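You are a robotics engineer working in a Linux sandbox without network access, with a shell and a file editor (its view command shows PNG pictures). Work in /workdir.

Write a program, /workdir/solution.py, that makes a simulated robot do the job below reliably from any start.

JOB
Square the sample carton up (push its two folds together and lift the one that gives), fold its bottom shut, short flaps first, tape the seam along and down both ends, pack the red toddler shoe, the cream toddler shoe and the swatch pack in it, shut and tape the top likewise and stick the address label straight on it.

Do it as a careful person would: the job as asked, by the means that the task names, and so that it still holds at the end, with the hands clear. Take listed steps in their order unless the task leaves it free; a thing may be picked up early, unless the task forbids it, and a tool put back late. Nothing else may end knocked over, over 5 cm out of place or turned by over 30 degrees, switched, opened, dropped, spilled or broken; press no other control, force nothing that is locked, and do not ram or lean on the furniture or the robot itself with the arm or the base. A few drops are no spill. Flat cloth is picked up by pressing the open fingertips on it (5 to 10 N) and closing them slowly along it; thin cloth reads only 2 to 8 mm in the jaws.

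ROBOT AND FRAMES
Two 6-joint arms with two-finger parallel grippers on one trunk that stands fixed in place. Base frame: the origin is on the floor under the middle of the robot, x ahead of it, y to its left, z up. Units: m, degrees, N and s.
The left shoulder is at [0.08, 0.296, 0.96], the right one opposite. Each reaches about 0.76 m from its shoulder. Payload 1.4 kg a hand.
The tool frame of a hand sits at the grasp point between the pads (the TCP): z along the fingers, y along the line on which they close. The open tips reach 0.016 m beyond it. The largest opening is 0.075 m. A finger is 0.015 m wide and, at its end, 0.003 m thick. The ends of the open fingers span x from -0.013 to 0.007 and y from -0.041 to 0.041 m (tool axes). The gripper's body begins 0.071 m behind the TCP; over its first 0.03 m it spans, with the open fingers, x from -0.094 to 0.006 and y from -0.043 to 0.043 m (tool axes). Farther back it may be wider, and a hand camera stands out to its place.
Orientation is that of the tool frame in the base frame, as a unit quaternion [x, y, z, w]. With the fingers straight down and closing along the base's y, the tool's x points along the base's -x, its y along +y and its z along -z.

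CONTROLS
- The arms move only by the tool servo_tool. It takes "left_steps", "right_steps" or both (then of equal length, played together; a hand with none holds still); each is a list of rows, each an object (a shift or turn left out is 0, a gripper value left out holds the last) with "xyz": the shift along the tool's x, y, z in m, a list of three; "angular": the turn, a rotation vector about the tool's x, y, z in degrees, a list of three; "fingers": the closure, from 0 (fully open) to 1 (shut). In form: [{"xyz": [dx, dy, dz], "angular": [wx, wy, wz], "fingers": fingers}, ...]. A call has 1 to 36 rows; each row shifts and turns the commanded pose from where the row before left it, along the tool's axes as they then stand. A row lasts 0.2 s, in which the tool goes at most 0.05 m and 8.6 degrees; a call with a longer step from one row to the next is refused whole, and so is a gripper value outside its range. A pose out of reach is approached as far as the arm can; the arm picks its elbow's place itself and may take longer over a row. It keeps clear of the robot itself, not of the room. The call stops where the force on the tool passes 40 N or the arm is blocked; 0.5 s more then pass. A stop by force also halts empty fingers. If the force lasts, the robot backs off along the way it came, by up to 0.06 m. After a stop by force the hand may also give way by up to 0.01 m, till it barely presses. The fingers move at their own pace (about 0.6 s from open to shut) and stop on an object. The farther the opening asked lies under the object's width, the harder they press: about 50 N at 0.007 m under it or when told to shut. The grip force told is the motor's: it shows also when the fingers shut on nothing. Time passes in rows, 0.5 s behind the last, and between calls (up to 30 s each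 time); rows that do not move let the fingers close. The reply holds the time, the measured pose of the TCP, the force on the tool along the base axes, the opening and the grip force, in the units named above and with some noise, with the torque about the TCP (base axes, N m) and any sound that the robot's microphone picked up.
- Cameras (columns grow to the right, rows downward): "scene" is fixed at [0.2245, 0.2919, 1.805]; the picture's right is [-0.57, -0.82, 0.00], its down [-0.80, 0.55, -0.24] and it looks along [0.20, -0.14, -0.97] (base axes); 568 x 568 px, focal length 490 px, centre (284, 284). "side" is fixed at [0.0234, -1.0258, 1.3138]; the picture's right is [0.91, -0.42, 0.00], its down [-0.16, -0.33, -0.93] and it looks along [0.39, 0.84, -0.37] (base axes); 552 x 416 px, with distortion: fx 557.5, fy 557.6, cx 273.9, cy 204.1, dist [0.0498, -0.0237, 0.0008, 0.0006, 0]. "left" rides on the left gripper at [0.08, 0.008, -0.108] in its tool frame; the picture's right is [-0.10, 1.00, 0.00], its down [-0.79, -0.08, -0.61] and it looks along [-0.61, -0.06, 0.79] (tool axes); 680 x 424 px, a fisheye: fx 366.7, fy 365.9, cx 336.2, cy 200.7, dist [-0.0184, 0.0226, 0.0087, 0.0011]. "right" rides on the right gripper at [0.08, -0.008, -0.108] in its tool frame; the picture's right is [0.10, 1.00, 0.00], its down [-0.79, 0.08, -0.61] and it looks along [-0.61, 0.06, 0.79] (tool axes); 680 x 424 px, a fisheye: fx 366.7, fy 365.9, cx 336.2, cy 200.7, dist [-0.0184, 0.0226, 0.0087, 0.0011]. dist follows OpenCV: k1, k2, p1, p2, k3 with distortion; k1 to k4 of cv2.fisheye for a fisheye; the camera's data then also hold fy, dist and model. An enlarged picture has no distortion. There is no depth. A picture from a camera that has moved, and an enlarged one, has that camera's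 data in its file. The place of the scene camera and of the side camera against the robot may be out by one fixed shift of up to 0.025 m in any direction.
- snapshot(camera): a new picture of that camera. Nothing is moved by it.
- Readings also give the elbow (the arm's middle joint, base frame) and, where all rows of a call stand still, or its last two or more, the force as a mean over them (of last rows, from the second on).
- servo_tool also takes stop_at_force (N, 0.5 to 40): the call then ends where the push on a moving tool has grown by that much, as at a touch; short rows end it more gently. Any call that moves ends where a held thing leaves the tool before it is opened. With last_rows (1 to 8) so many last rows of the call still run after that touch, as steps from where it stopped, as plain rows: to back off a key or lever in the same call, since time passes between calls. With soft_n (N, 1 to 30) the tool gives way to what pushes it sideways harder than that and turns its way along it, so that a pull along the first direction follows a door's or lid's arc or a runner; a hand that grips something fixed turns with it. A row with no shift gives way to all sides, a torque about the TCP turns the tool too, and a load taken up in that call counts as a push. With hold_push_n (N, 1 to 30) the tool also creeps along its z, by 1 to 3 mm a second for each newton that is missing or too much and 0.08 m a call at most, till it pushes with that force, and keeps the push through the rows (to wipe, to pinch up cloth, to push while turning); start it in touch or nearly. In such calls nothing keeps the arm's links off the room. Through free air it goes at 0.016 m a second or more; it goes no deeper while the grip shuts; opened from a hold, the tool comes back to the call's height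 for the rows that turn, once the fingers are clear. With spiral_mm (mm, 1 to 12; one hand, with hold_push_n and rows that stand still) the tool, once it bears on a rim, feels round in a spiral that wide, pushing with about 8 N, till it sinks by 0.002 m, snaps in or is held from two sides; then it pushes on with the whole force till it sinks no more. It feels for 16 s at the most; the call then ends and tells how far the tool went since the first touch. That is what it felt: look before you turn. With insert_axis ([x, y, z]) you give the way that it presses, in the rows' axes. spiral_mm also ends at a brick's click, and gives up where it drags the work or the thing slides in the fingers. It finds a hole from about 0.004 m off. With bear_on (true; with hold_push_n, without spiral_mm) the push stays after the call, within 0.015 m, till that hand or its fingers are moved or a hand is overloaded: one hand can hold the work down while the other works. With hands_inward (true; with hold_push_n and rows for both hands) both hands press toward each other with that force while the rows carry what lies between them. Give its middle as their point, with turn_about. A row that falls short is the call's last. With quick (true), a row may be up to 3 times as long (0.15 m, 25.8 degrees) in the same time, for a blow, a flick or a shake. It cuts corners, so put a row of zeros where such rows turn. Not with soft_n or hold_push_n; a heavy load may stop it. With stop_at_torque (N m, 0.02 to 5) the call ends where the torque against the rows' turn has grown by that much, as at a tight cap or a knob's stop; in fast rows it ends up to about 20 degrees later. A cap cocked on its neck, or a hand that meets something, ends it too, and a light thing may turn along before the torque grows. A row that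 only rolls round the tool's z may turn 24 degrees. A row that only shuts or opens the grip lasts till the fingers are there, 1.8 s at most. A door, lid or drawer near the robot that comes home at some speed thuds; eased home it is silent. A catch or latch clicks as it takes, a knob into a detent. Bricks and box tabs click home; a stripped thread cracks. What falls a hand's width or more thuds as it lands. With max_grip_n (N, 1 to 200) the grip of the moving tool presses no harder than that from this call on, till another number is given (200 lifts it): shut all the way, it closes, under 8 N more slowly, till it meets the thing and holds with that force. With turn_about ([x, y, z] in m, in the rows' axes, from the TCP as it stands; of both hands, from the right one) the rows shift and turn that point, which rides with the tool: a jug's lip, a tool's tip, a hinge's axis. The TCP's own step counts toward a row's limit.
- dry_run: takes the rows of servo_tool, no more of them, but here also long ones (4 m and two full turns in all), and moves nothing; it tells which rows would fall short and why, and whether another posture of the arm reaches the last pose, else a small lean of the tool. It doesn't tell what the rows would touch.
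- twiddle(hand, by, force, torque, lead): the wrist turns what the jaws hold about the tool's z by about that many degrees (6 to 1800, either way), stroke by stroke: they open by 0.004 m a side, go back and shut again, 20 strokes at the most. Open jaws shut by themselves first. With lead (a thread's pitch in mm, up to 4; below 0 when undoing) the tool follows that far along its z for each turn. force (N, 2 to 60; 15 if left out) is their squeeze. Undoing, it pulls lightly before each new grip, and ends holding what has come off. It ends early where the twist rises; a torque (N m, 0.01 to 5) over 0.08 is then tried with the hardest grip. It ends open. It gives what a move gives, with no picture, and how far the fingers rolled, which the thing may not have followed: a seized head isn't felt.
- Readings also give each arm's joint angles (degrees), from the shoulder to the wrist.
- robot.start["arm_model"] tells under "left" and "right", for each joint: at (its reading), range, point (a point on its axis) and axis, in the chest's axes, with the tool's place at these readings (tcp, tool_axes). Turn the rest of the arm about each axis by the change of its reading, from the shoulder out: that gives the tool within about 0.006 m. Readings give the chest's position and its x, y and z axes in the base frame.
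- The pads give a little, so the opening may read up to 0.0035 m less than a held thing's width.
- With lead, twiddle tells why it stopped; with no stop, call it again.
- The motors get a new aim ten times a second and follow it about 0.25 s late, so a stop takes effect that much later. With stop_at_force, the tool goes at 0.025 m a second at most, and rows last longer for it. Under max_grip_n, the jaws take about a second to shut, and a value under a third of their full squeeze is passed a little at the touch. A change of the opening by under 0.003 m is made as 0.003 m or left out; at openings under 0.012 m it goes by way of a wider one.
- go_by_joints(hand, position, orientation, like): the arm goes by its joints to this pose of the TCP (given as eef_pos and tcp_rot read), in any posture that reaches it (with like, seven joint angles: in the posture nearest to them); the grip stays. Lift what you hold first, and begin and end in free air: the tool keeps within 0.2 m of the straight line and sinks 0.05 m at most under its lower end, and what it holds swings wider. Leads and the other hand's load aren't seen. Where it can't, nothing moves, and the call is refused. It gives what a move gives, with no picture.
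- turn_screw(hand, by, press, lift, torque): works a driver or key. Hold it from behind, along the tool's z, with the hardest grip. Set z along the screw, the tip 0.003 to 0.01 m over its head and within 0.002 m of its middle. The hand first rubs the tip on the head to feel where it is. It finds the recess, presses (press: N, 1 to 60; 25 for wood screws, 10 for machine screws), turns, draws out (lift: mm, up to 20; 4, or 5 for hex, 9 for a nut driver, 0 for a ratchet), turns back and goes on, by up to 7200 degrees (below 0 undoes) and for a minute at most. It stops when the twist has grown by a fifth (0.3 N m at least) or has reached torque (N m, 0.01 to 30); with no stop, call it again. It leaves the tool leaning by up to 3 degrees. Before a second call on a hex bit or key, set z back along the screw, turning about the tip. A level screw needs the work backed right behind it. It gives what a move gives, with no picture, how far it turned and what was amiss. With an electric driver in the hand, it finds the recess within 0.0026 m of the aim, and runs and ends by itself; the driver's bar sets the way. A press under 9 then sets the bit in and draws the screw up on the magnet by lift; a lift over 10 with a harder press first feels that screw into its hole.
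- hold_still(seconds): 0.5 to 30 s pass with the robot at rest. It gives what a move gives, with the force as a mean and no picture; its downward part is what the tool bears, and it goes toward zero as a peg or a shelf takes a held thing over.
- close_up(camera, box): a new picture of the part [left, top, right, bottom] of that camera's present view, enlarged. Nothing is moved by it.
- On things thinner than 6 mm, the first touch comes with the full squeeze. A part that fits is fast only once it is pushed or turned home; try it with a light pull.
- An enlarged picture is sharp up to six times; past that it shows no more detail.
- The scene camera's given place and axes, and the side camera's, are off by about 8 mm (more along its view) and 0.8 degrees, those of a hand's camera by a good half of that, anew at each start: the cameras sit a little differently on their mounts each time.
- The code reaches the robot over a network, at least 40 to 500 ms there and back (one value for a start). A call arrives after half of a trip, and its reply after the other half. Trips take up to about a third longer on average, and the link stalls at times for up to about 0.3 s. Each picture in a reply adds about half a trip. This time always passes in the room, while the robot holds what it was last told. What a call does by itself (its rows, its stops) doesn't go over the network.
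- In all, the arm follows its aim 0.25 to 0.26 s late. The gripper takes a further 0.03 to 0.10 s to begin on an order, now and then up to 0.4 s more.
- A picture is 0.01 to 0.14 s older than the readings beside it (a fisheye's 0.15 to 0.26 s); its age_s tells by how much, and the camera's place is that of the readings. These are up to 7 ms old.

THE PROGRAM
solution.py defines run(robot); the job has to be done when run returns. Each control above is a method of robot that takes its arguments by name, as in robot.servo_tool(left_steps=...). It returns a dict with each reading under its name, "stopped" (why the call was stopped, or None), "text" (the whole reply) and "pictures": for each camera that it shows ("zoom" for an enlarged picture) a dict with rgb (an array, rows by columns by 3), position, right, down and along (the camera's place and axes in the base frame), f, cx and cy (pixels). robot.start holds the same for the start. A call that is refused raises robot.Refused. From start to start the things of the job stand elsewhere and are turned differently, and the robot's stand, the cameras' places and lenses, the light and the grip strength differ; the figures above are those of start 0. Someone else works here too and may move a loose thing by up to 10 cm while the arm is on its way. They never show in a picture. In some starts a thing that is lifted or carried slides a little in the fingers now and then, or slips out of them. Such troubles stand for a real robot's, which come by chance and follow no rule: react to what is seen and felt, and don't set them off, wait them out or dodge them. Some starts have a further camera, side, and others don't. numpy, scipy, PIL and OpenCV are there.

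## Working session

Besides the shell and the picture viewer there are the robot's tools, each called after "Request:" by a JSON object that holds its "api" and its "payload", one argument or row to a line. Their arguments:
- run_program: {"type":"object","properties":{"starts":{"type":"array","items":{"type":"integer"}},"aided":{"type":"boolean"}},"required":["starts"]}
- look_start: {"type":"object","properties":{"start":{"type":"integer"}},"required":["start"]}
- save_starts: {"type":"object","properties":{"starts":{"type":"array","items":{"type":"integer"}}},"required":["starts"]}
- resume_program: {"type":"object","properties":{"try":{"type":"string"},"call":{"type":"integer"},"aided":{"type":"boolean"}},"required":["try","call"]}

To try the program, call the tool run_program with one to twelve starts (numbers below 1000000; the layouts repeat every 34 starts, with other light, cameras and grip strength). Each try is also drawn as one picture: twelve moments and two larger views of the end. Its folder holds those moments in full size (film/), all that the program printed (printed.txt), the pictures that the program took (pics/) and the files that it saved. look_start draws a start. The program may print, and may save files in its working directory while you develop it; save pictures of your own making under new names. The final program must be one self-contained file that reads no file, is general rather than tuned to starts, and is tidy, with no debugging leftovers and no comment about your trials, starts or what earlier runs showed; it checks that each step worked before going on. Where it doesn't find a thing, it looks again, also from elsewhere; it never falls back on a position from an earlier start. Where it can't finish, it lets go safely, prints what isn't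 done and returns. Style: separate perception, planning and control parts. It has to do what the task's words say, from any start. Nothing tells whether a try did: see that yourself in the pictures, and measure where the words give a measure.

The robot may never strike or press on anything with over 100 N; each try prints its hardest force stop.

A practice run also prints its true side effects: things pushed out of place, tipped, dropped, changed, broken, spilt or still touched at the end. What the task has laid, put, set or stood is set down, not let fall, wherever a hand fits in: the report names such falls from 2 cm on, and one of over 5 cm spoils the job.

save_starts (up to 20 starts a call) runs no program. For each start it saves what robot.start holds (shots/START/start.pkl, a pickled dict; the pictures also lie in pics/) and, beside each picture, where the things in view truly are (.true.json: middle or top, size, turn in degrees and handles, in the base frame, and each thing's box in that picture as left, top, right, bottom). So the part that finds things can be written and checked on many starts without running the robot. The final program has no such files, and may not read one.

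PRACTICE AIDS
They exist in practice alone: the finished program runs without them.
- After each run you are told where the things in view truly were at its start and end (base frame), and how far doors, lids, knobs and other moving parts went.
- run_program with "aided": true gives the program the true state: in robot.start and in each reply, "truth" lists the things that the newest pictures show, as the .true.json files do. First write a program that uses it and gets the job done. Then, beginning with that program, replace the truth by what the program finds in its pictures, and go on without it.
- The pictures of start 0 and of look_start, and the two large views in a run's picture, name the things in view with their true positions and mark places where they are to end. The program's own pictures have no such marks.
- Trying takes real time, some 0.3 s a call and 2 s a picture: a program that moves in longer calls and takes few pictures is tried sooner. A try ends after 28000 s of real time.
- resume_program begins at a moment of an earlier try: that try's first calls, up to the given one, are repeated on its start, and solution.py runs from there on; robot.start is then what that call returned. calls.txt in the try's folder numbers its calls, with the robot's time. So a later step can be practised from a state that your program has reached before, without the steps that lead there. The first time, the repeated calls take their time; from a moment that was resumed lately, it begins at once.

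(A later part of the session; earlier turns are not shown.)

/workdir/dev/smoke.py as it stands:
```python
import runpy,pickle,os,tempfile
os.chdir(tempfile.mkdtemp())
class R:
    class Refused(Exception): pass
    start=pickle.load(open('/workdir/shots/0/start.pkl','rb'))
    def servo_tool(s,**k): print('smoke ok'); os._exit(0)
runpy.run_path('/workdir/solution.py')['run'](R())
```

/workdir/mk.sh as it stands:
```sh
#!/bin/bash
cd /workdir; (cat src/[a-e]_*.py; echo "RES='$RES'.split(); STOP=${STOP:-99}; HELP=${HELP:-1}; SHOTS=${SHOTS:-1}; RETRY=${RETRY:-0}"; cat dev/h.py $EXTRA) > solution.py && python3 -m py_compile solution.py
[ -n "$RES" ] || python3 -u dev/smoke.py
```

Request:
{"api": "run_program", "payload": {
  "starts": [113,114,115,116,117,118,119,120,121,122]
}}

```text
start 113: the program ran to its end; ended at 1553 s after 536 calls; force stops 0; side effects: none; picture: runs/067_start113/film.png
truly, at the start (base frame, m): toddler shoe middle [0.376, 0.325, 0.762], turned -4.0 degrees; sample carton inside top [0.426, -0.022, 0.828], turned -99.0 degrees; toddler shoe middle [0.399, 0.449, 0.763], turned 105.0 degrees; swatch pack middle [0.597, 0.436, 0.752], turned 135.0 degrees; address label middle [0.497, -0.405, 0.815], turned -115.0 degrees; red tape gun middle [0.468, 0.16, 0.769], turned 14.0 degrees; sample carton left bottom flap middle [0.387, 0.02, 0.749], turned to 0.0 degrees (shut 90.0, open 0.0); label feeder middle [0.521, -0.416, 0.777], turned -115.0 degrees; sample carton right bottom flap middle [0.35, -0.217, 0.745], turned to -0.0 degrees (shut 90.0, open 0.0); sample carton front bottom flap middle [0.378, -0.014, 0.742], turned to 0.0 degrees (shut 90.0, open 0.0); sample carton left wall middle [0.476,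 0.006, 0.749], turned to 2.0 degrees (shut 90.0, open 0.0); sample carton back bottom flap middle [0.352, -0.182, 0.752], turned to 0.0 degrees (shut 90.0, open 0.0); sample carton right wall middle [0.439, -0.231, 0.745], turned to 2.0 degrees (shut 90.0, open 0.0); sample carton back wall middle [0.444, -0.196, 0.752], turned to 178.0 degrees (shut 90.0, open 0.0); sample carton left top flap middle [0.565, -0.007, 0.749], turned to 0.0 degrees (shut 90.0, open 0.0); sample carton back top flap middle [0.537, -0.211, 0.752], turned to 0.0 degrees (shut 90.0, open 0.0)
truly, at the end (base frame, m): sample carton middle [0.339, -0.036, 0.792], turned 54.0 degrees; toddler shoe middle [0.399, -0.034, 0.768], turned 53.0 degrees; sample carton inside top [0.409, -0.087, 0.748], turned 54.0 degrees; toddler shoe middle [0.45, -0.075, 0.768], turned -126.0 degrees; swatch pack middle [0.369, -0.151, 0.76], turned 57.0 degrees; address label middle [0.375, -0.069, 0.845], turned -36.0 degrees; cream jar middle [0.301, -0.808, 0.763], turned -92.0 degrees; sample carton left wall middle [0.339, -0.184, 0.792], turned to 88.8 degrees (shut 90.0, open 0.0); label feeder middle [0.521, -0.416, 0.777], turned -115.0 degrees
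truly, parts that move: sample carton left bottom flap turns from 90 (shut) to 0 (open) degrees: 0 at the start, 0 to 163.9 on the way, 89.7 at the end; sample carton right bottom flap turns from 90 (shut) to 0 (open) degrees: -0 at the start, -0 to 160.1 on the way, 89.7 at the end; sample carton front bottom flap turns from 90 (shut) to 0 (open) degrees: 0 at the start, 0 to 90.8 on the way, 90 at the end; sample carton left wall turns from 90 (shut) to 0 (open) degrees: 2 at the start, 2 to 135 on the way, 88.8 at the end; sample carton back bottom flap turns from 90 (shut) to 0 (open) degrees: 0 at the start, -5.1 to 90.6 on the way, 90 at the end; sample carton right wall turns from 90 (shut) to 0 (open) degrees: 2 at the start, 2 to 135 on the way, 88.8 at the end; sample carton back wall turns from 90 (shut) to 0 (open) degrees: 178 at the start, 45 to 178 on the way, 91.2 at the end; sample carton left top flap turns from 90 (shut) to 0 (open) degrees: 0 at the start, -2 to 115.1 on the way, 89.9 at the end
Trying again: a flap does not go down.
Trying again: a flap does not go down.
The carton is packed, taped and labelled.

start 114: the program ran to its end; ended at 1149 s after 597 calls; force stops 0; side effects: parcel red shoe was dropped, not set down; toddler shoe was let fall 7 cm into its place; picture: runs/067_start114/film.png
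truly, at the start (base frame, m): sample carton middle [0.399, -0.018, 0.742], turned -79.0 degrees; toddler shoe middle [0.435, 0.33, 0.762], turned 5.0 degrees; sample carton inside top [0.356, -0.027, 0.828], turned -79.0 degrees; toddler shoe middle [0.308, 0.409, 0.763], turned 174.0 degrees; swatch pack middle [0.657, 0.311, 0.752], turned 22.0 degrees; address label middle [0.512, -0.409, 0.815], turned -92.0 degrees; red tape gun middle [0.428, 0.179, 0.769], turned 13.0 degrees; sample carton front bottom flap middle [0.307, -0.036, 0.742], turned to 0.0 degrees (shut 90.0, open 0.0); sample carton left bottom flap middle [0.304, -0.001, 0.749], turned to 0.0 degrees (shut 90.0, open 0.0); sample carton back bottom flap middle [0.34, -0.203, 0.752], turned to 0.0 degrees (shut 90.0, open 0.0); sample carton left wall middle [0.393, 0.016, 0.749], turned to 2.0 degrees (shut 90.0, open 0.0); sample carton right bottom flap middle [0.35, -0.237, 0.745], turned to -0.0 degrees (shut 90.0, open 0.0); sample carton left top flap middle [0.481, 0.033, 0.749], turned to 0.0 degrees (shut 90.0, open 0.0); sample carton back wall middle [0.432, -0.185, 0.752], turned to 178.0 degrees (shut 90.0, open 0.0); sample carton right wall middle [0.439, -0.22, 0.745], turned to 2.0 degrees (shut 90.0, open 0.0); sample carton front top flap middle [0.492, -0.001, 0.742], turned to 0.0 degrees (shut 90.0, open 0.0)
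truly, at the end (base frame, m): sample carton middle [0.452, -0.034, 0.792], turned -73.0 degrees; toddler shoe middle [0.44, 0.38, 0.754], turned 30.0 degrees; sample carton inside top [0.369, -0.059, 0.748], turned -73.0 degrees; toddler shoe middle [0.308, 0.409, 0.763], turned 174.0 degrees; swatch pack middle [0.351, 0.009, 0.76], turned 108.0 degrees; address label middle [0.512, -0.409, 0.815], turned -92.0 degrees; cream jar middle [0.333, -0.801, 0.763], turned -87.0 degrees; sample carton right top flap middle [0.406, -0.179, 0.882], turned to -0.1 degrees (shut 90.0, open 0.0)
truly, parts that move: sample carton front bottom flap turns from 90 (shut) to 0 (open) degrees: 0 at the start, 0 to 90.5 on the way, 90.2 at the end; sample carton left bottom flap turns from 90 (shut) to 0 (open) degrees: 0 at the start, 0 to 158.8 on the way, 90 at the end; sample carton back bottom flap turns from 90 (shut) to 0 (open) degrees: 0 at the start, -3.6 to 90.5 on the way, 90.3 at the end; sample carton left wall turns from 90 (shut) to 0 (open) degrees: 2 at the start, 2 to 135 on the way, 87.7 at the end; sample carton right bottom flap turns from 90 (shut) to 0 (open) degrees: -0 at the start, -0 to 160.3 on the way, 93.7 at the end; sample carton left top flap turns from 90 (shut) to 0 (open) degrees: 0 at the start, -1.2 to 3.5 on the way, 1.3 at the end; sample carton back wall turns from 90 (shut) to 0 (open) degrees: 178 at the start, 45 to 178 on the way, 92.3 at the end; sample carton right wall turns from 90 (shut) to 0 (open) degrees: 2 at the start, 2 to 135 on the way, 87.7 at the end
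Trying again: what the fingers held has left them.
Trying again: the red shoe is nowhere to be seen.
Trying again: the red shoe is nowhere to be seen.
Trying again: the red shoe is nowhere to be seen.
Trying again: the red shoe is nowhere to be seen.
Stopped: the red shoe is nowhere to be seen. Not done: pack the red shoe, pack the cream shoe, fold the short top flaps, fold the long top flaps, tape the top, stick the label on.

start 115: the program ran to its end; ended at 1499 s after 572 calls; force stops 0; side effects: none; picture: runs/067_start115/film.png
truly, at the start (base frame, m): toddler shoe middle [0.313, 0.385, 0.762], turned 2.0 degrees; sample carton inside top [0.308, 0.059, 0.828], turned -89.0 degrees; toddler shoe middle [0.294, 0.517, 0.763], turned -63.0 degrees; swatch pack middle [0.494, 0.479, 0.752], turned 136.0 degrees; address label middle [0.526, -0.34, 0.815], turned -114.0 degrees; sample carton front bottom flap middle [0.259, 0.058, 0.742], turned to 0.0 degrees (shut 90.0, open 0.0); sample carton left bottom flap middle [0.263, 0.093, 0.749], turned to 0.0 degrees (shut 90.0, open 0.0); sample carton left wall middle [0.353, 0.094, 0.749], turned to 2.0 degrees (shut 90.0, open 0.0); sample carton back bottom flap middle [0.262, -0.112, 0.752], turned to 0.0 degrees (shut 90.0, open 0.0); sample carton back wall middle [0.356, -0.111, 0.752], turned to 178.0 degrees (shut 90.0, open 0.0); sample carton right bottom flap middle [0.266, -0.147, 0.745], turned to -0.0 degrees (shut 90.0, open 0.0); red tape gun middle [0.422, 0.231, 0.769], turned 12.0 degrees; sample carton left top flap middle [0.442, 0.096, 0.749], turned to 0.0 degrees (shut 90.0, open 0.0); sample carton front top flap middle [0.447, 0.061, 0.742], turned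 to 0.0 degrees (shut 90.0, open 0.0); sample carton right wall middle [0.356, -0.146, 0.745], turned to 2.0 degrees (shut 90.0, open 0.0); sample carton back top flap middle [0.449, -0.109, 0.752], turned to 0.0 degrees (shut 90.0, open 0.0)
truly, at the end (base frame, m): sample carton middle [0.341, -0.106, 0.792], turned 67.0 degrees; toddler shoe middle [0.403, -0.088, 0.768], turned 66.0 degrees; sample carton inside top [0.421, -0.139, 0.748], turned 67.0 degrees; toddler shoe middle [0.464, -0.116, 0.768], turned -110.0 degrees; swatch pack middle [0.391, -0.211, 0.76], turned 69.0 degrees; address label middle [0.387, -0.125, 0.845], turned -22.0 degrees; cream jar middle [0.304, -0.747, 0.763], turned -88.0 degrees; sample carton left wall middle [0.375, -0.249, 0.792], turned to 88.2 degrees (shut 90.0, open 0.0); sample carton left top flap middle [0.39, -0.209, 0.839], turned to 89.9 degrees (shut 90.0, open 0.0); buffing brush middle [0.382, -0.779, 0.761], turned -84.0 degrees; cream jar middle [0.306, -0.827, 0.763], turned -88.0 degrees
truly, parts that move: sample carton front bottom flap turns from 90 (shut) to 0 (open) degrees: 0 at the start, 0 to 90.7 on the way, 90 at the end; sample carton left bottom flap turns from 90 (shut) to 0 (open) degrees: 0 at the start, 0 to 154.5 on the way, 89.7 at the end; sample carton left wall turns from 90 (shut) to 0 (open) degrees: 2 at the start, 2 to 135 on the way, 88.2 at the end; sample carton back bottom flap turns from 90 (shut) to 0 (open) degrees: 0 at the start, -5.3 to 90.7 on the way, 90 at the end; sample carton back wall turns from 90 (shut) to 0 (open) degrees: 178 at the start, 45 to 178 on the way, 91.8 at the end; sample carton right bottom flap turns from 90 (shut) to 0 (open) degrees: -0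 at the start, -0 to 159.9 on the way, 89.7 at the end; sample carton left top flap turns from 90 (shut) to 0 (open) degrees: 0 at the start, 0 to 115.6 on the way, 89.9 at the end; sample carton front top flap turns from 90 (shut) to 0 (open) degrees: 0 at the start, -4.8 to 90.3 on the way, 90.1 at the end
Trying again: a long flap stands up again.
The carton is packed, taped and labelled.

start 116: the program ran to its end; ended at 1020 s after 354 calls; force stops 0; side effects: none; picture: runs/067_start116/film.png
truly, at the start (base frame, m): toddler shoe middle [0.439, 0.289, 0.762], turned -5.0 degrees; sample carton inside top [0.427, -0.017, 0.828], turned -97.0 degrees; toddler shoe middle [0.571, 0.35, 0.763], turned 166.0 degrees; swatch pack middle [0.427, 0.465, 0.752], turned 52.0 degrees; address label middle [0.39, -0.406, 0.815], turned -97.0 degrees; label feeder middle [0.415, -0.409, 0.777], turned -97.0 degrees; sample carton right bottom flap middle [0.358, -0.215, 0.745], turned to -0.0 degrees (shut 90.0, open 0.0); sample carton back bottom flap middle [0.358, -0.18, 0.752], turned to 0.0 degrees (shut 90.0, open 0.0); sample carton back wall middle [0.451, -0.191, 0.752], turned to 178.0 degrees (shut 90.0, open 0.0); sample carton back top flap middle [0.544, -0.203, 0.752], turned to 0.0 degrees (shut 90.0, open 0.0); cream jar middle [0.246, -0.786, 0.763], turned -97.0 degrees; buffing brush middle [0.318, -0.83, 0.761], turned -93.0 degrees
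truly, at the end (base frame, m): sample carton middle [0.314, -0.116, 0.876], turned -94.0 degrees; toddler shoe middle [0.439, 0.289, 0.762], turned -5.0 degrees; sample carton inside top [0.401, -0.123, 0.921], turned -94.0 degrees; toddler shoe middle [0.571, 0.35, 0.763], turned 166.0 degrees; swatch pack middle [0.427, 0.465, 0.752], turned 52.0 degrees; address label middle [0.39, -0.406, 0.815], turned -97.0 degrees; label feeder middle [0.415, -0.409, 0.777], turned -97.0 degrees; sample carton right wall middle [0.391, -0.248, 0.876], turned to 87.7 degrees (shut 90.0, open 0.0); cream jar middle [0.246, -0.786, 0.763], turned -97.0 degrees; sample carton right bottom flap middle [0.396, -0.205, 0.918], turned to 97.0 degrees (shut 90.0, open 0.0); sample carton right top flap middle [0.391, -0.248, 0.787], turned to -0.0 degrees (shut 90.0, open 0.0); buffing brush middle [0.318, -0.83, 0.761], turned -93.0 degrees; cream jar middle [0.236, -0.865, 0.763], turned -97.0 degrees
truly, parts that move: sample carton right bottom flap turns from 90 (shut) to 0 (open) degrees: -0 at the start, -0 to 159 on the way, 97 at the end; sample carton back bottom flap turns from 90 (shut) to 0 (open) degrees: 0 at the start, -4.3 to 90.9 on the way, 90.3 at the end; sample carton back wall turns from 90 (shut) to 0 (open) degrees: 178 at the start, 45 to 178 on the way, 92.3 at the end; sample carton back top flap turns from 90 (shut) to 0 (open) degrees: 0 at the start, 0 to 10.7 on the way, 3.3 at the end; sample carton left bottom flap turns from 90 (shut) to 0 (open) degrees: 0 at the start, 0 to 164.9 on the way, 101.1 at the end; sample carton front bottom flap turns from 90 (shut) to 0 (open) degrees: 0 at the start, 0 to 90.9 on the way, 90.5 at the end; sample carton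 left wall turns from 90 (shut) to 0 (open) degrees: 2 at the start, 2 to 135 on the way, 87.7 at the end; sample carton left top flap turns from 90 (shut) to 0 (open) degrees: 0 at the start, 0 to 0 on the way, 0 at the end
Trying again: a long flap stands up again.
Trying again: the roller has left the carton.
Trying again: the tape does not run down the end.
Trying again: the roller has left the carton.
Trying again: the roller has left the carton.
Trying again: the roller has left the carton.
Stopped: the roller has left the carton. Not done: tape the bottom, lay the carton down, stand it on its bottom, pack the swatch pack, turn the free end to the right, pack the red shoe, pack the cream shoe, fold the short top flaps, fold the long top flaps, tape the top, stick the label on.

start 117: the program ran to its end; ended at 1456 s after 535 calls; force stops 0; side effects: none; picture: runs/067_start117/film.png
truly, at the start (base frame, m): toddler shoe middle [0.651, 0.368, 0.762], turned 7.0 degrees; sample carton inside top [0.323, -0.037, 0.828], turned -79.0 degrees; toddler shoe middle [0.297, 0.407, 0.763], turned 74.0 degrees; swatch pack middle [0.397, 0.338, 0.752], turned 37.0 degrees; address label middle [0.434, -0.396, 0.815], turned -118.0 degrees; sample carton left bottom flap middle [0.272, -0.011, 0.749], turned to 0.0 degrees (shut 90.0, open 0.0); sample carton front bottom flap middle [0.275, -0.046, 0.742], turned to 0.0 degrees (shut 90.0, open 0.0); sample carton left wall middle [0.36, 0.005, 0.749], turned to 2.0 degrees (shut 90.0, open 0.0); sample carton back bottom flap middle [0.306, -0.213, 0.752], turned to 0.0 degrees (shut 90.0, open 0.0); sample carton left top flap middle [0.449, 0.022, 0.749], turned to 0.0 degrees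 (shut 90.0, open 0.0); sample carton back wall middle [0.399, -0.196, 0.752], turned to 178.0 degrees (shut 90.0, open 0.0); sample carton front top flap middle [0.459, -0.012, 0.742], turned to 0.0 degrees (shut 90.0, open 0.0); sample carton right bottom flap middle [0.317, -0.247, 0.745], turned to -0.0 degrees (shut 90.0, open 0.0); sample carton back top flap middle [0.491, -0.179, 0.752], turned to 0.0 degrees (shut 90.0, open 0.0); red tape gun middle [0.445, 0.153, 0.769], turned 7.0 degrees
truly, at the end (base frame, m): sample carton middle [0.366, -0.109, 0.792], turned 78.0 degrees; toddler shoe middle [0.423, -0.079, 0.768], turned 80.0 degrees; sample carton inside top [0.451, -0.126, 0.748], turned 78.0 degrees; toddler shoe middle [0.482, -0.085, 0.769], turned 77.0 degrees; swatch pack middle [0.447, -0.207, 0.76], turned -100.0 degrees; address label middle [0.418, -0.118, 0.845], turned -21.0 degrees; label feeder middle [0.457, -0.408, 0.777], turned -118.0 degrees; cream jar middle [0.241, -0.803, 0.763], turned -93.0 degrees; sample carton left wall middle [0.426, -0.246, 0.792], turned to 89.9 degrees (shut 90.0, open 0.0); buffing brush middle [0.316, -0.842, 0.761], turned -89.0 degrees; sample carton left top flap middle [0.435, -0.203, 0.839], turned to 89.9 degrees (shut 90.0, open 0.0)
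truly, parts that move: sample carton left bottom flap turns from 90 (shut) to 0 (open) degrees: 0 at the start, 0 to 159.9 on the way, 89.7 at the end; sample carton front bottom flap turns from 90 (shut) to 0 (open) degrees: 0 at the start, 0 to 90.8 on the way, 90 at the end; sample carton left wall turns from 90 (shut) to 0 (open) degrees: 2 at the start, 2 to 135 on the way, 89.9 at the end; sample carton back bottom flap turns from 90 (shut) to 0 (open) degrees: 0 at the start, -16.1 to 90.8 on the way, 90 at the end; sample carton left top flap turns from 90 (shut) to 0 (open) degrees: 0 at the start, 0 to 116.2 on the way, 89.9 at the end; sample carton back wall turns from 90 (shut) to 0 (open) degrees: 178 at the start, 45 to 178 on the way, 90.1 at the end; sample carton front top flap turns from 90 (shut) to 0 (open) degrees: 0 at the start, -1.7 to 90.3 on the way, 90 at the end; sample carton right bottom flap turns from 90 (shut) to 0 (open) degrees: -0 at the start, -0 to 161.6 on the way, 89.7 at the end
Stopped: the label does not sit straight on the carton. Not done: stick the label on.

start 118: the program ran to its end; ended at 1359 s after 517 calls; force stops 0; side effects: none; picture: runs/067_start118/film.png
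truly, at the start (base frame, m): sample carton middle [0.426, -0.048, 0.742], turned -88.0 degrees; toddler shoe middle [0.346, 0.286, 0.762], turned 3.0 degrees; sample carton inside top [0.381, -0.049, 0.828], turned -88.0 degrees; toddler shoe middle [0.28, 0.42, 0.763], turned 75.0 degrees; swatch pack middle [0.546, 0.348, 0.752], turned -28.0 degrees; address label middle [0.436, -0.432, 0.815], turned -95.0 degrees; red tape gun middle [0.432, 0.157, 0.769], turned 11.0 degrees; label feeder middle [0.462, -0.435, 0.777], turned -95.0 degrees; sample carton left bottom flap middle [0.335, -0.015, 0.749], turned to 0.0 degrees (shut 90.0, open 0.0); sample carton right bottom flap middle [0.342, -0.255, 0.745], turned to -0.0 degrees (shut 90.0, open 0.0); sample carton left wall middle [0.425, -0.012, 0.749], turned to 2.0 degrees (shut 90.0, open 0.0); sample carton back bottom flap middle [0.337, -0.22, 0.752], turned to 0.0 degrees (shut 90.0, open 0.0); sample carton front bottom flap middle [0.332, -0.05, 0.742], turned to 0.0 degrees (shut 90.0, open 0.0); sample carton right wall middle [0.431, -0.253, 0.745], turned to 2.0 degrees (shut 90.0, open 0.0); sample carton left top flap middle [0.515, -0.01, 0.749], turned to 0.0 degrees (shut 90.0, open 0.0); sample carton back wall middle [0.43, -0.217, 0.752], turned to 178.0 degrees (shut 90.0, open 0.0)
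truly, at the end (base frame, m): sample carton middle [0.325, -0.091, 0.792], turned 57.0 degrees; toddler shoe middle [0.396, -0.08, 0.768], turned 57.0 degrees; sample carton inside top [0.398, -0.138, 0.748], turned 57.0 degrees; toddler shoe middle [0.451, -0.113, 0.769], turned 57.0 degrees; swatch pack middle [0.355, -0.203, 0.76], turned -123.0 degrees; address label middle [0.364, -0.115, 0.845], turned -33.0 degrees; sample carton left wall middle [0.333, -0.239, 0.792], turned to 88.8 degrees (shut 90.0, open 0.0); label feeder middle [0.461, -0.435, 0.777], turned -95.0 degrees; sample carton left top flap middle [0.356, -0.202, 0.839], turned to 89.9 degrees (shut 90.0, open 0.0); cream jar middle [0.304, -0.805, 0.763], turned -89.0 degrees
truly, parts that move: sample carton left bottom flap turns from 90 (shut) to 0 (open) degrees: 0 at the start, 0 to 152.4 on the way, 89.7 at the end; sample carton right bottom flap turns from 90 (shut) to 0 (open) degrees: -0 at the start, -0 to 164.4 on the way, 89.7 at the end; sample carton left wall turns from 90 (shut) to 0 (open) degrees: 2 at the start, 2 to 135 on the way, 88.8 at the end; sample carton back bottom flap turns from 90 (shut) to 0 (open) degrees: 0 at the start, -5.3 to 90.7 on the way, 90 at the end; sample carton front bottom flap turns from 90 (shut) to 0 (open) degrees: 0 at the start, -0.1 to 90.9 on the way, 90 at the end; sample carton right wall turns from 90 (shut) to 0 (open) degrees: 2 at the start, 2 to 135 on the way, 88.8 at the end; sample carton left top flap turns from 90 (shut) to 0 (open) degrees: 0 at the start, -0.9 to 115.5 on the way, 89.9 at the end; sample carton back wall turns from 90 (shut) to 0 (open) degrees: 178 at the start, 45 to 178 on the way, 91.2 at the end
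The carton is packed, taped and labelled.

start 119: the program ran to its end; ended at 1457 s after 553 calls; force stops 0; side effects: none; picture: runs/067_start119/film.png
truly, at the start (base frame, m): sample carton middle [0.408, -0.026, 0.742], turned -86.0 degrees; toddler shoe middle [0.495, 0.313, 0.762], turned -1.0 degrees; sample carton inside top [0.363, -0.029, 0.828], turned -86.0 degrees; toddler shoe middle [0.446, 0.435, 0.763], turned 82.0 degrees; swatch pack middle [0.62, 0.401, 0.752], turned 119.0 degrees; address label middle [0.393, -0.401, 0.815], turned -88.0 degrees; label feeder middle [0.419, -0.4, 0.777], turned -88.0 degrees; sample carton right bottom flap middle [0.334, -0.237, 0.745], turned to -0.0 degrees (shut 90.0, open 0.0); sample carton back bottom flap middle [0.327, -0.202, 0.752], turned to 0.0 degrees (shut 90.0, open 0.0); sample carton back wall middle [0.421, -0.195, 0.752], turned to 178.0 degrees (shut 90.0, open 0.0); sample carton back top flap middle [0.515, -0.188, 0.752], turned to 0.0 degrees (shut 90.0, open 0.0); cream jar middle [0.338, -0.776, 0.763], turned -92.0 degrees; sample carton front bottom flap middle [0.314, -0.033, 0.742], turned to 0.0 degrees (shut 90.0, open 0.0)
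truly, at the end (base frame, m): sample carton middle [0.397, -0.039, 0.792], turned 65.0 degrees; toddler shoe middle [0.462, -0.018, 0.768], turned 65.0 degrees; sample carton inside top [0.476, -0.076, 0.748], turned 65.0 degrees; toddler shoe middle [0.526, -0.042, 0.768], turned -116.0 degrees; swatch pack middle [0.447, -0.147, 0.76], turned 69.0 degrees; address label middle [0.443, -0.061, 0.845], turned -25.0 degrees; label feeder middle [0.419, -0.4, 0.777], turned -88.0 degrees; cream jar middle [0.338, -0.776, 0.763], turned -92.0 degrees
truly, parts that move: sample carton right bottom flap turns from 90 (shut) to 0 (open) degrees: -0 at the start, -0 to 160.9 on the way, 89.7 at the end; sample carton back bottom flap turns from 90 (shut) to 0 (open) degrees: 0 at the start, -4.6 to 90.6 on the way, 90 at the end; sample carton back wall turns from 90 (shut) to 0 (open) degrees: 178 at the start, 45 to 178 on the way, 91.8 at the end; sample carton back top flap turns from 90 (shut) to 0 (open) degrees: 0 at the start, -1.4 to 90.3 on the way, 90.2 at the end; sample carton front bottom flap turns from 90 (shut) to 0 (open) degrees: 0 at the start, 0 to 90.6 on the way, 90 at the end; sample carton left bottom flap turns from 90 (shut) to 0 (open) degrees: 0 at the start, 0 to 159.3 on the way, 89.7 at the end; sample carton left wall turns from 90 (shut) to 0 (open) degrees: 2 at the start, 2 to 135 on the way, 88.2 at the end; sample carton left top flap turns from 90 (shut) to 0 (open) degrees: 0 at the start, -2.3 to 115.7 on the way, 89.9 at the end
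Trying again: what the fingers held has left them.
The carton is packed, taped and labelled.

start 120: the program ran to its end; ended at 1392 s after 520 calls; force stops 0; side effects: none; picture: runs/067_start120/film.png
truly, at the start (base frame, m): sample carton middle [0.472, -0.052, 0.742], turned -94.0 degrees; toddler shoe middle [0.422, 0.257, 0.762], turned -2.0 degrees; sample carton inside top [0.428, -0.049, 0.828], turned -94.0 degrees; toddler shoe middle [0.508, 0.386, 0.763], turned 136.0 degrees; swatch pack middle [0.637, 0.3, 0.752], turned -94.0 degrees; address label middle [0.413, -0.439, 0.815], turned -94.0 degrees; label feeder middle [0.439, -0.441, 0.777], turned -94.0 degrees; sample carton right bottom flap middle [0.37, -0.251, 0.745], turned to -0.0 degrees (shut 90.0, open 0.0); sample carton back bottom flap middle [0.368, -0.216, 0.752], turned to 0.0 degrees (shut 90.0, open 0.0); sample carton back wall middle [0.462, -0.222, 0.752], turned to 178.0 degrees (shut 90.0, open 0.0); sample carton right top flap middle [0.549, -0.263, 0.745], turned to -0.0 degrees (shut 90.0, open 0.0); sample carton back top flap middle [0.555, -0.228, 0.752], turned to 0.0 degrees (shut 90.0, open 0.0)
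truly, at the end (base frame, m): sample carton middle [0.498, -0.145, 0.876], turned 85.0 degrees; toddler shoe middle [0.422, 0.257, 0.762], turned -2.0 degrees; sample carton inside top [0.411, -0.138, 0.921], turned 85.0 degrees; toddler shoe middle [0.508, 0.386, 0.763], turned 136.0 degrees; swatch pack middle [0.637, 0.3, 0.752], turned -94.0 degrees; address label middle [0.413, -0.439, 0.815], turned -94.0 degrees; label feeder middle [0.439, -0.441, 0.777], turned -94.0 degrees; sample carton left wall middle [0.401, -0.261, 0.876], turned to 91.0 degrees (shut 90.0, open 0.0); sample carton left bottom flap middle [0.404, -0.218, 0.919], turned to 95.3 degrees (shut 90.0, open 0.0); sample carton left top flap middle [0.401, -0.261, 0.787], turned to -0.0 degrees (shut 90.0, open 0.0); cream jar middle [0.291, -0.827, 0.763], turned -94.0 degrees; sample carton back bottom flap middle [0.367, -0.137, 0.927], turned to 90.5 degrees (shut 90.0, open 0.0); sample carton back wall middle [0.324, -0.134, 0.876], turned to 89.0 degrees (shut 90.0, open 0.0)
truly, parts that move: sample carton right bottom flap turns from 90 (shut) to 0 (open) degrees: -0 at the start, -0 to 164.4 on the way, 100.2 at the end; sample carton back bottom flap turns from 90 (shut) to 0 (open) degrees: 0 at the start, -4.2 to 90.5 on the way, 90.5 at the end; sample carton back wall turns from 90 (shut) to 0 (open) degrees: 178 at the start, 45 to 178 on the way, 89 at the end; sample carton right top flap turns from 90 (shut) to 0 (open) degrees: -0 at the start, -0 to -0 on the way, 0 at the end; sample carton back top flap turns from 90 (shut) to 0 (open) degrees: 0 at the start, -4.1 to 1.1 on the way, -3.6 at the end; sample carton left bottom flap turns from 90 (shut) to 0 (open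) degrees: 0 at the start, 0 to 155 on the way, 95.3 at the end; sample carton front bottom flap turns from 90 (shut) to 0 (open) degrees: 0 at the start, 0 to 90.7 on the way, 90.7 at the end; sample carton left wall turns from 90 (shut) to 0 (open) degrees: 2 at the start, 2 to 135 on the way, 91 at the end
Trying again: the tape does not cover the seam.
Trying again: the tape does not cover the seam.
Trying again: the tape does not cover the seam.
Trying again: what the fingers held has left them.
Trying again: the tape does not cover the seam.
Stopped: the tape does not cover the seam. Not done: tape the bottom, lay the carton down, stand it on its bottom, pack the swatch pack, turn the free end to the right, pack the red shoe, pack the cream shoe, fold the short top flaps, fold the long top flaps, tape the top, stick the label on.

start 121: the program ran to its end; ended at 1767 s after 858 calls; force stops 1, the hardest at 40 N; side effects: none; picture: runs/067_start121/film.png
truly, at the start (base frame, m): toddler shoe middle [0.409, 0.349, 0.762], turned 2.0 degrees; sample carton inside top [0.442, 0.053, 0.828], turned -116.0 degrees; toddler shoe middle [0.435, 0.478, 0.763], turned -149.0 degrees; swatch pack middle [0.58, 0.446, 0.752], turned 51.0 degrees; address label middle [0.394, -0.405, 0.815], turned -66.0 degrees; label feeder middle [0.418, -0.394, 0.777], turned -66.0 degrees; sample carton right wall middle [0.393, -0.152, 0.745], turned to 2.0 degrees (shut 90.0, open 0.0); sample carton right bottom flap middle [0.312, -0.112, 0.745], turned to -0.0 degrees (shut 90.0, open 0.0); sample carton back wall middle [0.408, -0.12, 0.752], turned to 178.0 degrees (shut 90.0, open 0.0); sample carton back top flap middle [0.493, -0.16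, 0.752], turned to 0.0 degrees (shut 90.0, open 0.0); sample carton back bottom flap middle [0.324, -0.079, 0.752], turned to 0.0 degrees (shut 90.0, open 0.0); cream jar middle [0.3, -0.753, 0.763], turned -91.0 degrees; buffing brush middle [0.376, -0.79, 0.761], turned -87.0 degrees
truly, at the end (base frame, m): sample carton middle [0.409, -0.1, 0.792], turned 77.0 degrees; toddler shoe middle [0.467, -0.076, 0.768], turned 74.0 degrees; sample carton inside top [0.493, -0.119, 0.748], turned 77.0 degrees; toddler shoe middle [0.531, -0.094, 0.768], turned -107.0 degrees; swatch pack middle [0.476, -0.198, 0.76], turned -103.0 degrees; address label middle [0.451, -0.103, 0.845], turned -19.0 degrees; label feeder middle [0.418, -0.394, 0.777], turned -66.0 degrees; cream jar middle [0.3, -0.753, 0.763], turned -91.0 degrees; buffing brush middle [0.376, -0.79, 0.761], turned -87.0 degrees; cream jar middle [0.298, -0.833, 0.763], turned -91.0 degrees
truly, parts that move: sample carton right wall turns from 90 (shut) to 0 (open) degrees: 2 at the start, 2 to 135 on the way, 90.8 at the end; sample carton right bottom flap turns from 90 (shut) to 0 (open) degrees: -0 at the start, -0.1 to 157.3 on the way, 89.7 at the end; sample carton back wall turns from 90 (shut) to 0 (open) degrees: 178 at the start, 45 to 178 on the way, 89.2 at the end; sample carton back top flap turns from 90 (shut) to 0 (open) degrees: 0 at the start, -2.2 to 90.3 on the way, 90.2 at the end; sample carton back bottom flap turns from 90 (shut) to 0 (open) degrees: 0 at the start, -2.8 to 90.8 on the way, 90 at the end; sample carton front bottom flap turns from 90 (shut) to 0 (open) degrees: 0 at the start, 0 to 90.6 on the way, 90 at the end; sample carton left bottom flap turns from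 90 (shut) to 0 (open) degrees: 0 at the start, 0 to 165.9 on the way, 89.7 at the end; sample carton left wall turns from 90 (shut) to 0 (open) degrees: 2 at the start, 2 to 135 on the way, 90.8 at the end
Trying again: stopped in row 7 (right hand): the arm was blocked; the commanded pose is now the measured one.
Trying again: stopped in row 21 (left hand): the force on the tool passed its limit at 40 N (the readings are from after the stop); the commanded pose is now the measured one.
Trying again: the label is nowhere to be seen.
Trying again: the label is nowhere to be seen.
Trying again: the label is nowhere to be seen.
Trying again: the label is nowhere to be seen.
Stopped: the label is nowhere to be seen. Not done: stick the label on.

start 122: the program ran to its end; ended at 1617 s after 532 calls; force stops 0; side effects: none; picture: runs/067_start122/film.png
truly, at the start (base frame, m): toddler shoe middle [0.519, 0.392, 0.762], turned 8.0 degrees; sample carton inside top [0.47, -0.065, 0.828], turned -85.0 degrees; toddler shoe middle [0.484, 0.291, 0.763], turned -10.0 degrees; swatch pack middle [0.629, 0.284, 0.752], turned -14.0 degrees; address label middle [0.343, -0.423, 0.815], turned -115.0 degrees; label feeder middle [0.366, -0.434, 0.777], turned -115.0 degrees; sample carton right bottom flap middle [0.444, -0.274, 0.745], turned to -0.0 degrees (shut 90.0, open 0.0); sample carton back bottom flap middle [0.437, -0.239, 0.752], turned to 0.0 degrees (shut 90.0, open 0.0); sample carton back wall middle [0.53, -0.231, 0.752], turned to 178.0 degrees (shut 90.0, open 0.0)
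truly, at the end (base frame, m): sample carton middle [0.398, -0.134, 0.792], turned 111.0 degrees; toddler shoe middle [0.434, -0.086, 0.768], turned 105.0 degrees; sample carton inside top [0.479, -0.103, 0.748], turned 111.0 degrees; toddler shoe middle [0.495, -0.063, 0.769], turned 110.0 degrees; swatch pack middle [0.506, -0.174, 0.76], turned -68.0 degrees; address label middle [0.435, -0.119, 0.845], turned 23.0 degrees; label feeder middle [0.366, -0.434, 0.777], turned -115.0 degrees; cream jar middle [0.282, -0.847, 0.763], turned -96.0 degrees
truly, parts that move: sample carton right bottom flap turns from 90 (shut) to 0 (open) degrees: -0 at the start, -0 to 163.1 on the way, 89.7 at the end; sample carton back bottom flap turns from 90 (shut) to 0 (open) degrees: 0 at the start, -6.2 to 90.6 on the way, 90 at the end; sample carton back wall turns from 90 (shut) to 0 (open) degrees: 178 at the start, 45 to 178 on the way, 89.6 at the end; sample carton left bottom flap turns from 90 (shut) to 0 (open) degrees: 0 at the start, 0 to 152.6 on the way, 89.7 at the end; sample carton front bottom flap turns from 90 (shut) to 0 (open) degrees: 0 at the start, 0 to 90.7 on the way, 90 at the end; sample carton left wall turns from 90 (shut) to 0 (open) degrees: 2 at the start, 2 to 135 on the way, 90.4 at the end; sample carton left top flap turns from 90 (shut) to 0 (open) degrees: 0 at the start, -0.9 to 112.8 on the way, 89.9 at the end; sample carton front top flap turns from 90 (shut) to 0 (open) degrees: 0 at the start, 0 to 90.3 on the way, 90 at the end
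Stopped: the carton is not as it should be. Not done: stick the label on.
```

```bash
cd /workdir; ls runs/067_start116; sed -n 100,104p runs/067_start116/calls.txt | cut -c1-250; ls runs/067_start116/pics | tail -4; HELP=0 SHOTS=0 RETRY=1 ./mk.sh
```

```text
calls.txt
film
film.png
pics
printed.txt
solution.py
100 290.8 s servo_tool
101 292.4 s servo_tool
102 293.7 s servo_tool
103 295.0 s servo_tool
104 299.1 s servo_tool
371_zoom.json
371_zoom.png
373_zoom.json
373_zoom.png
smoke ok
```

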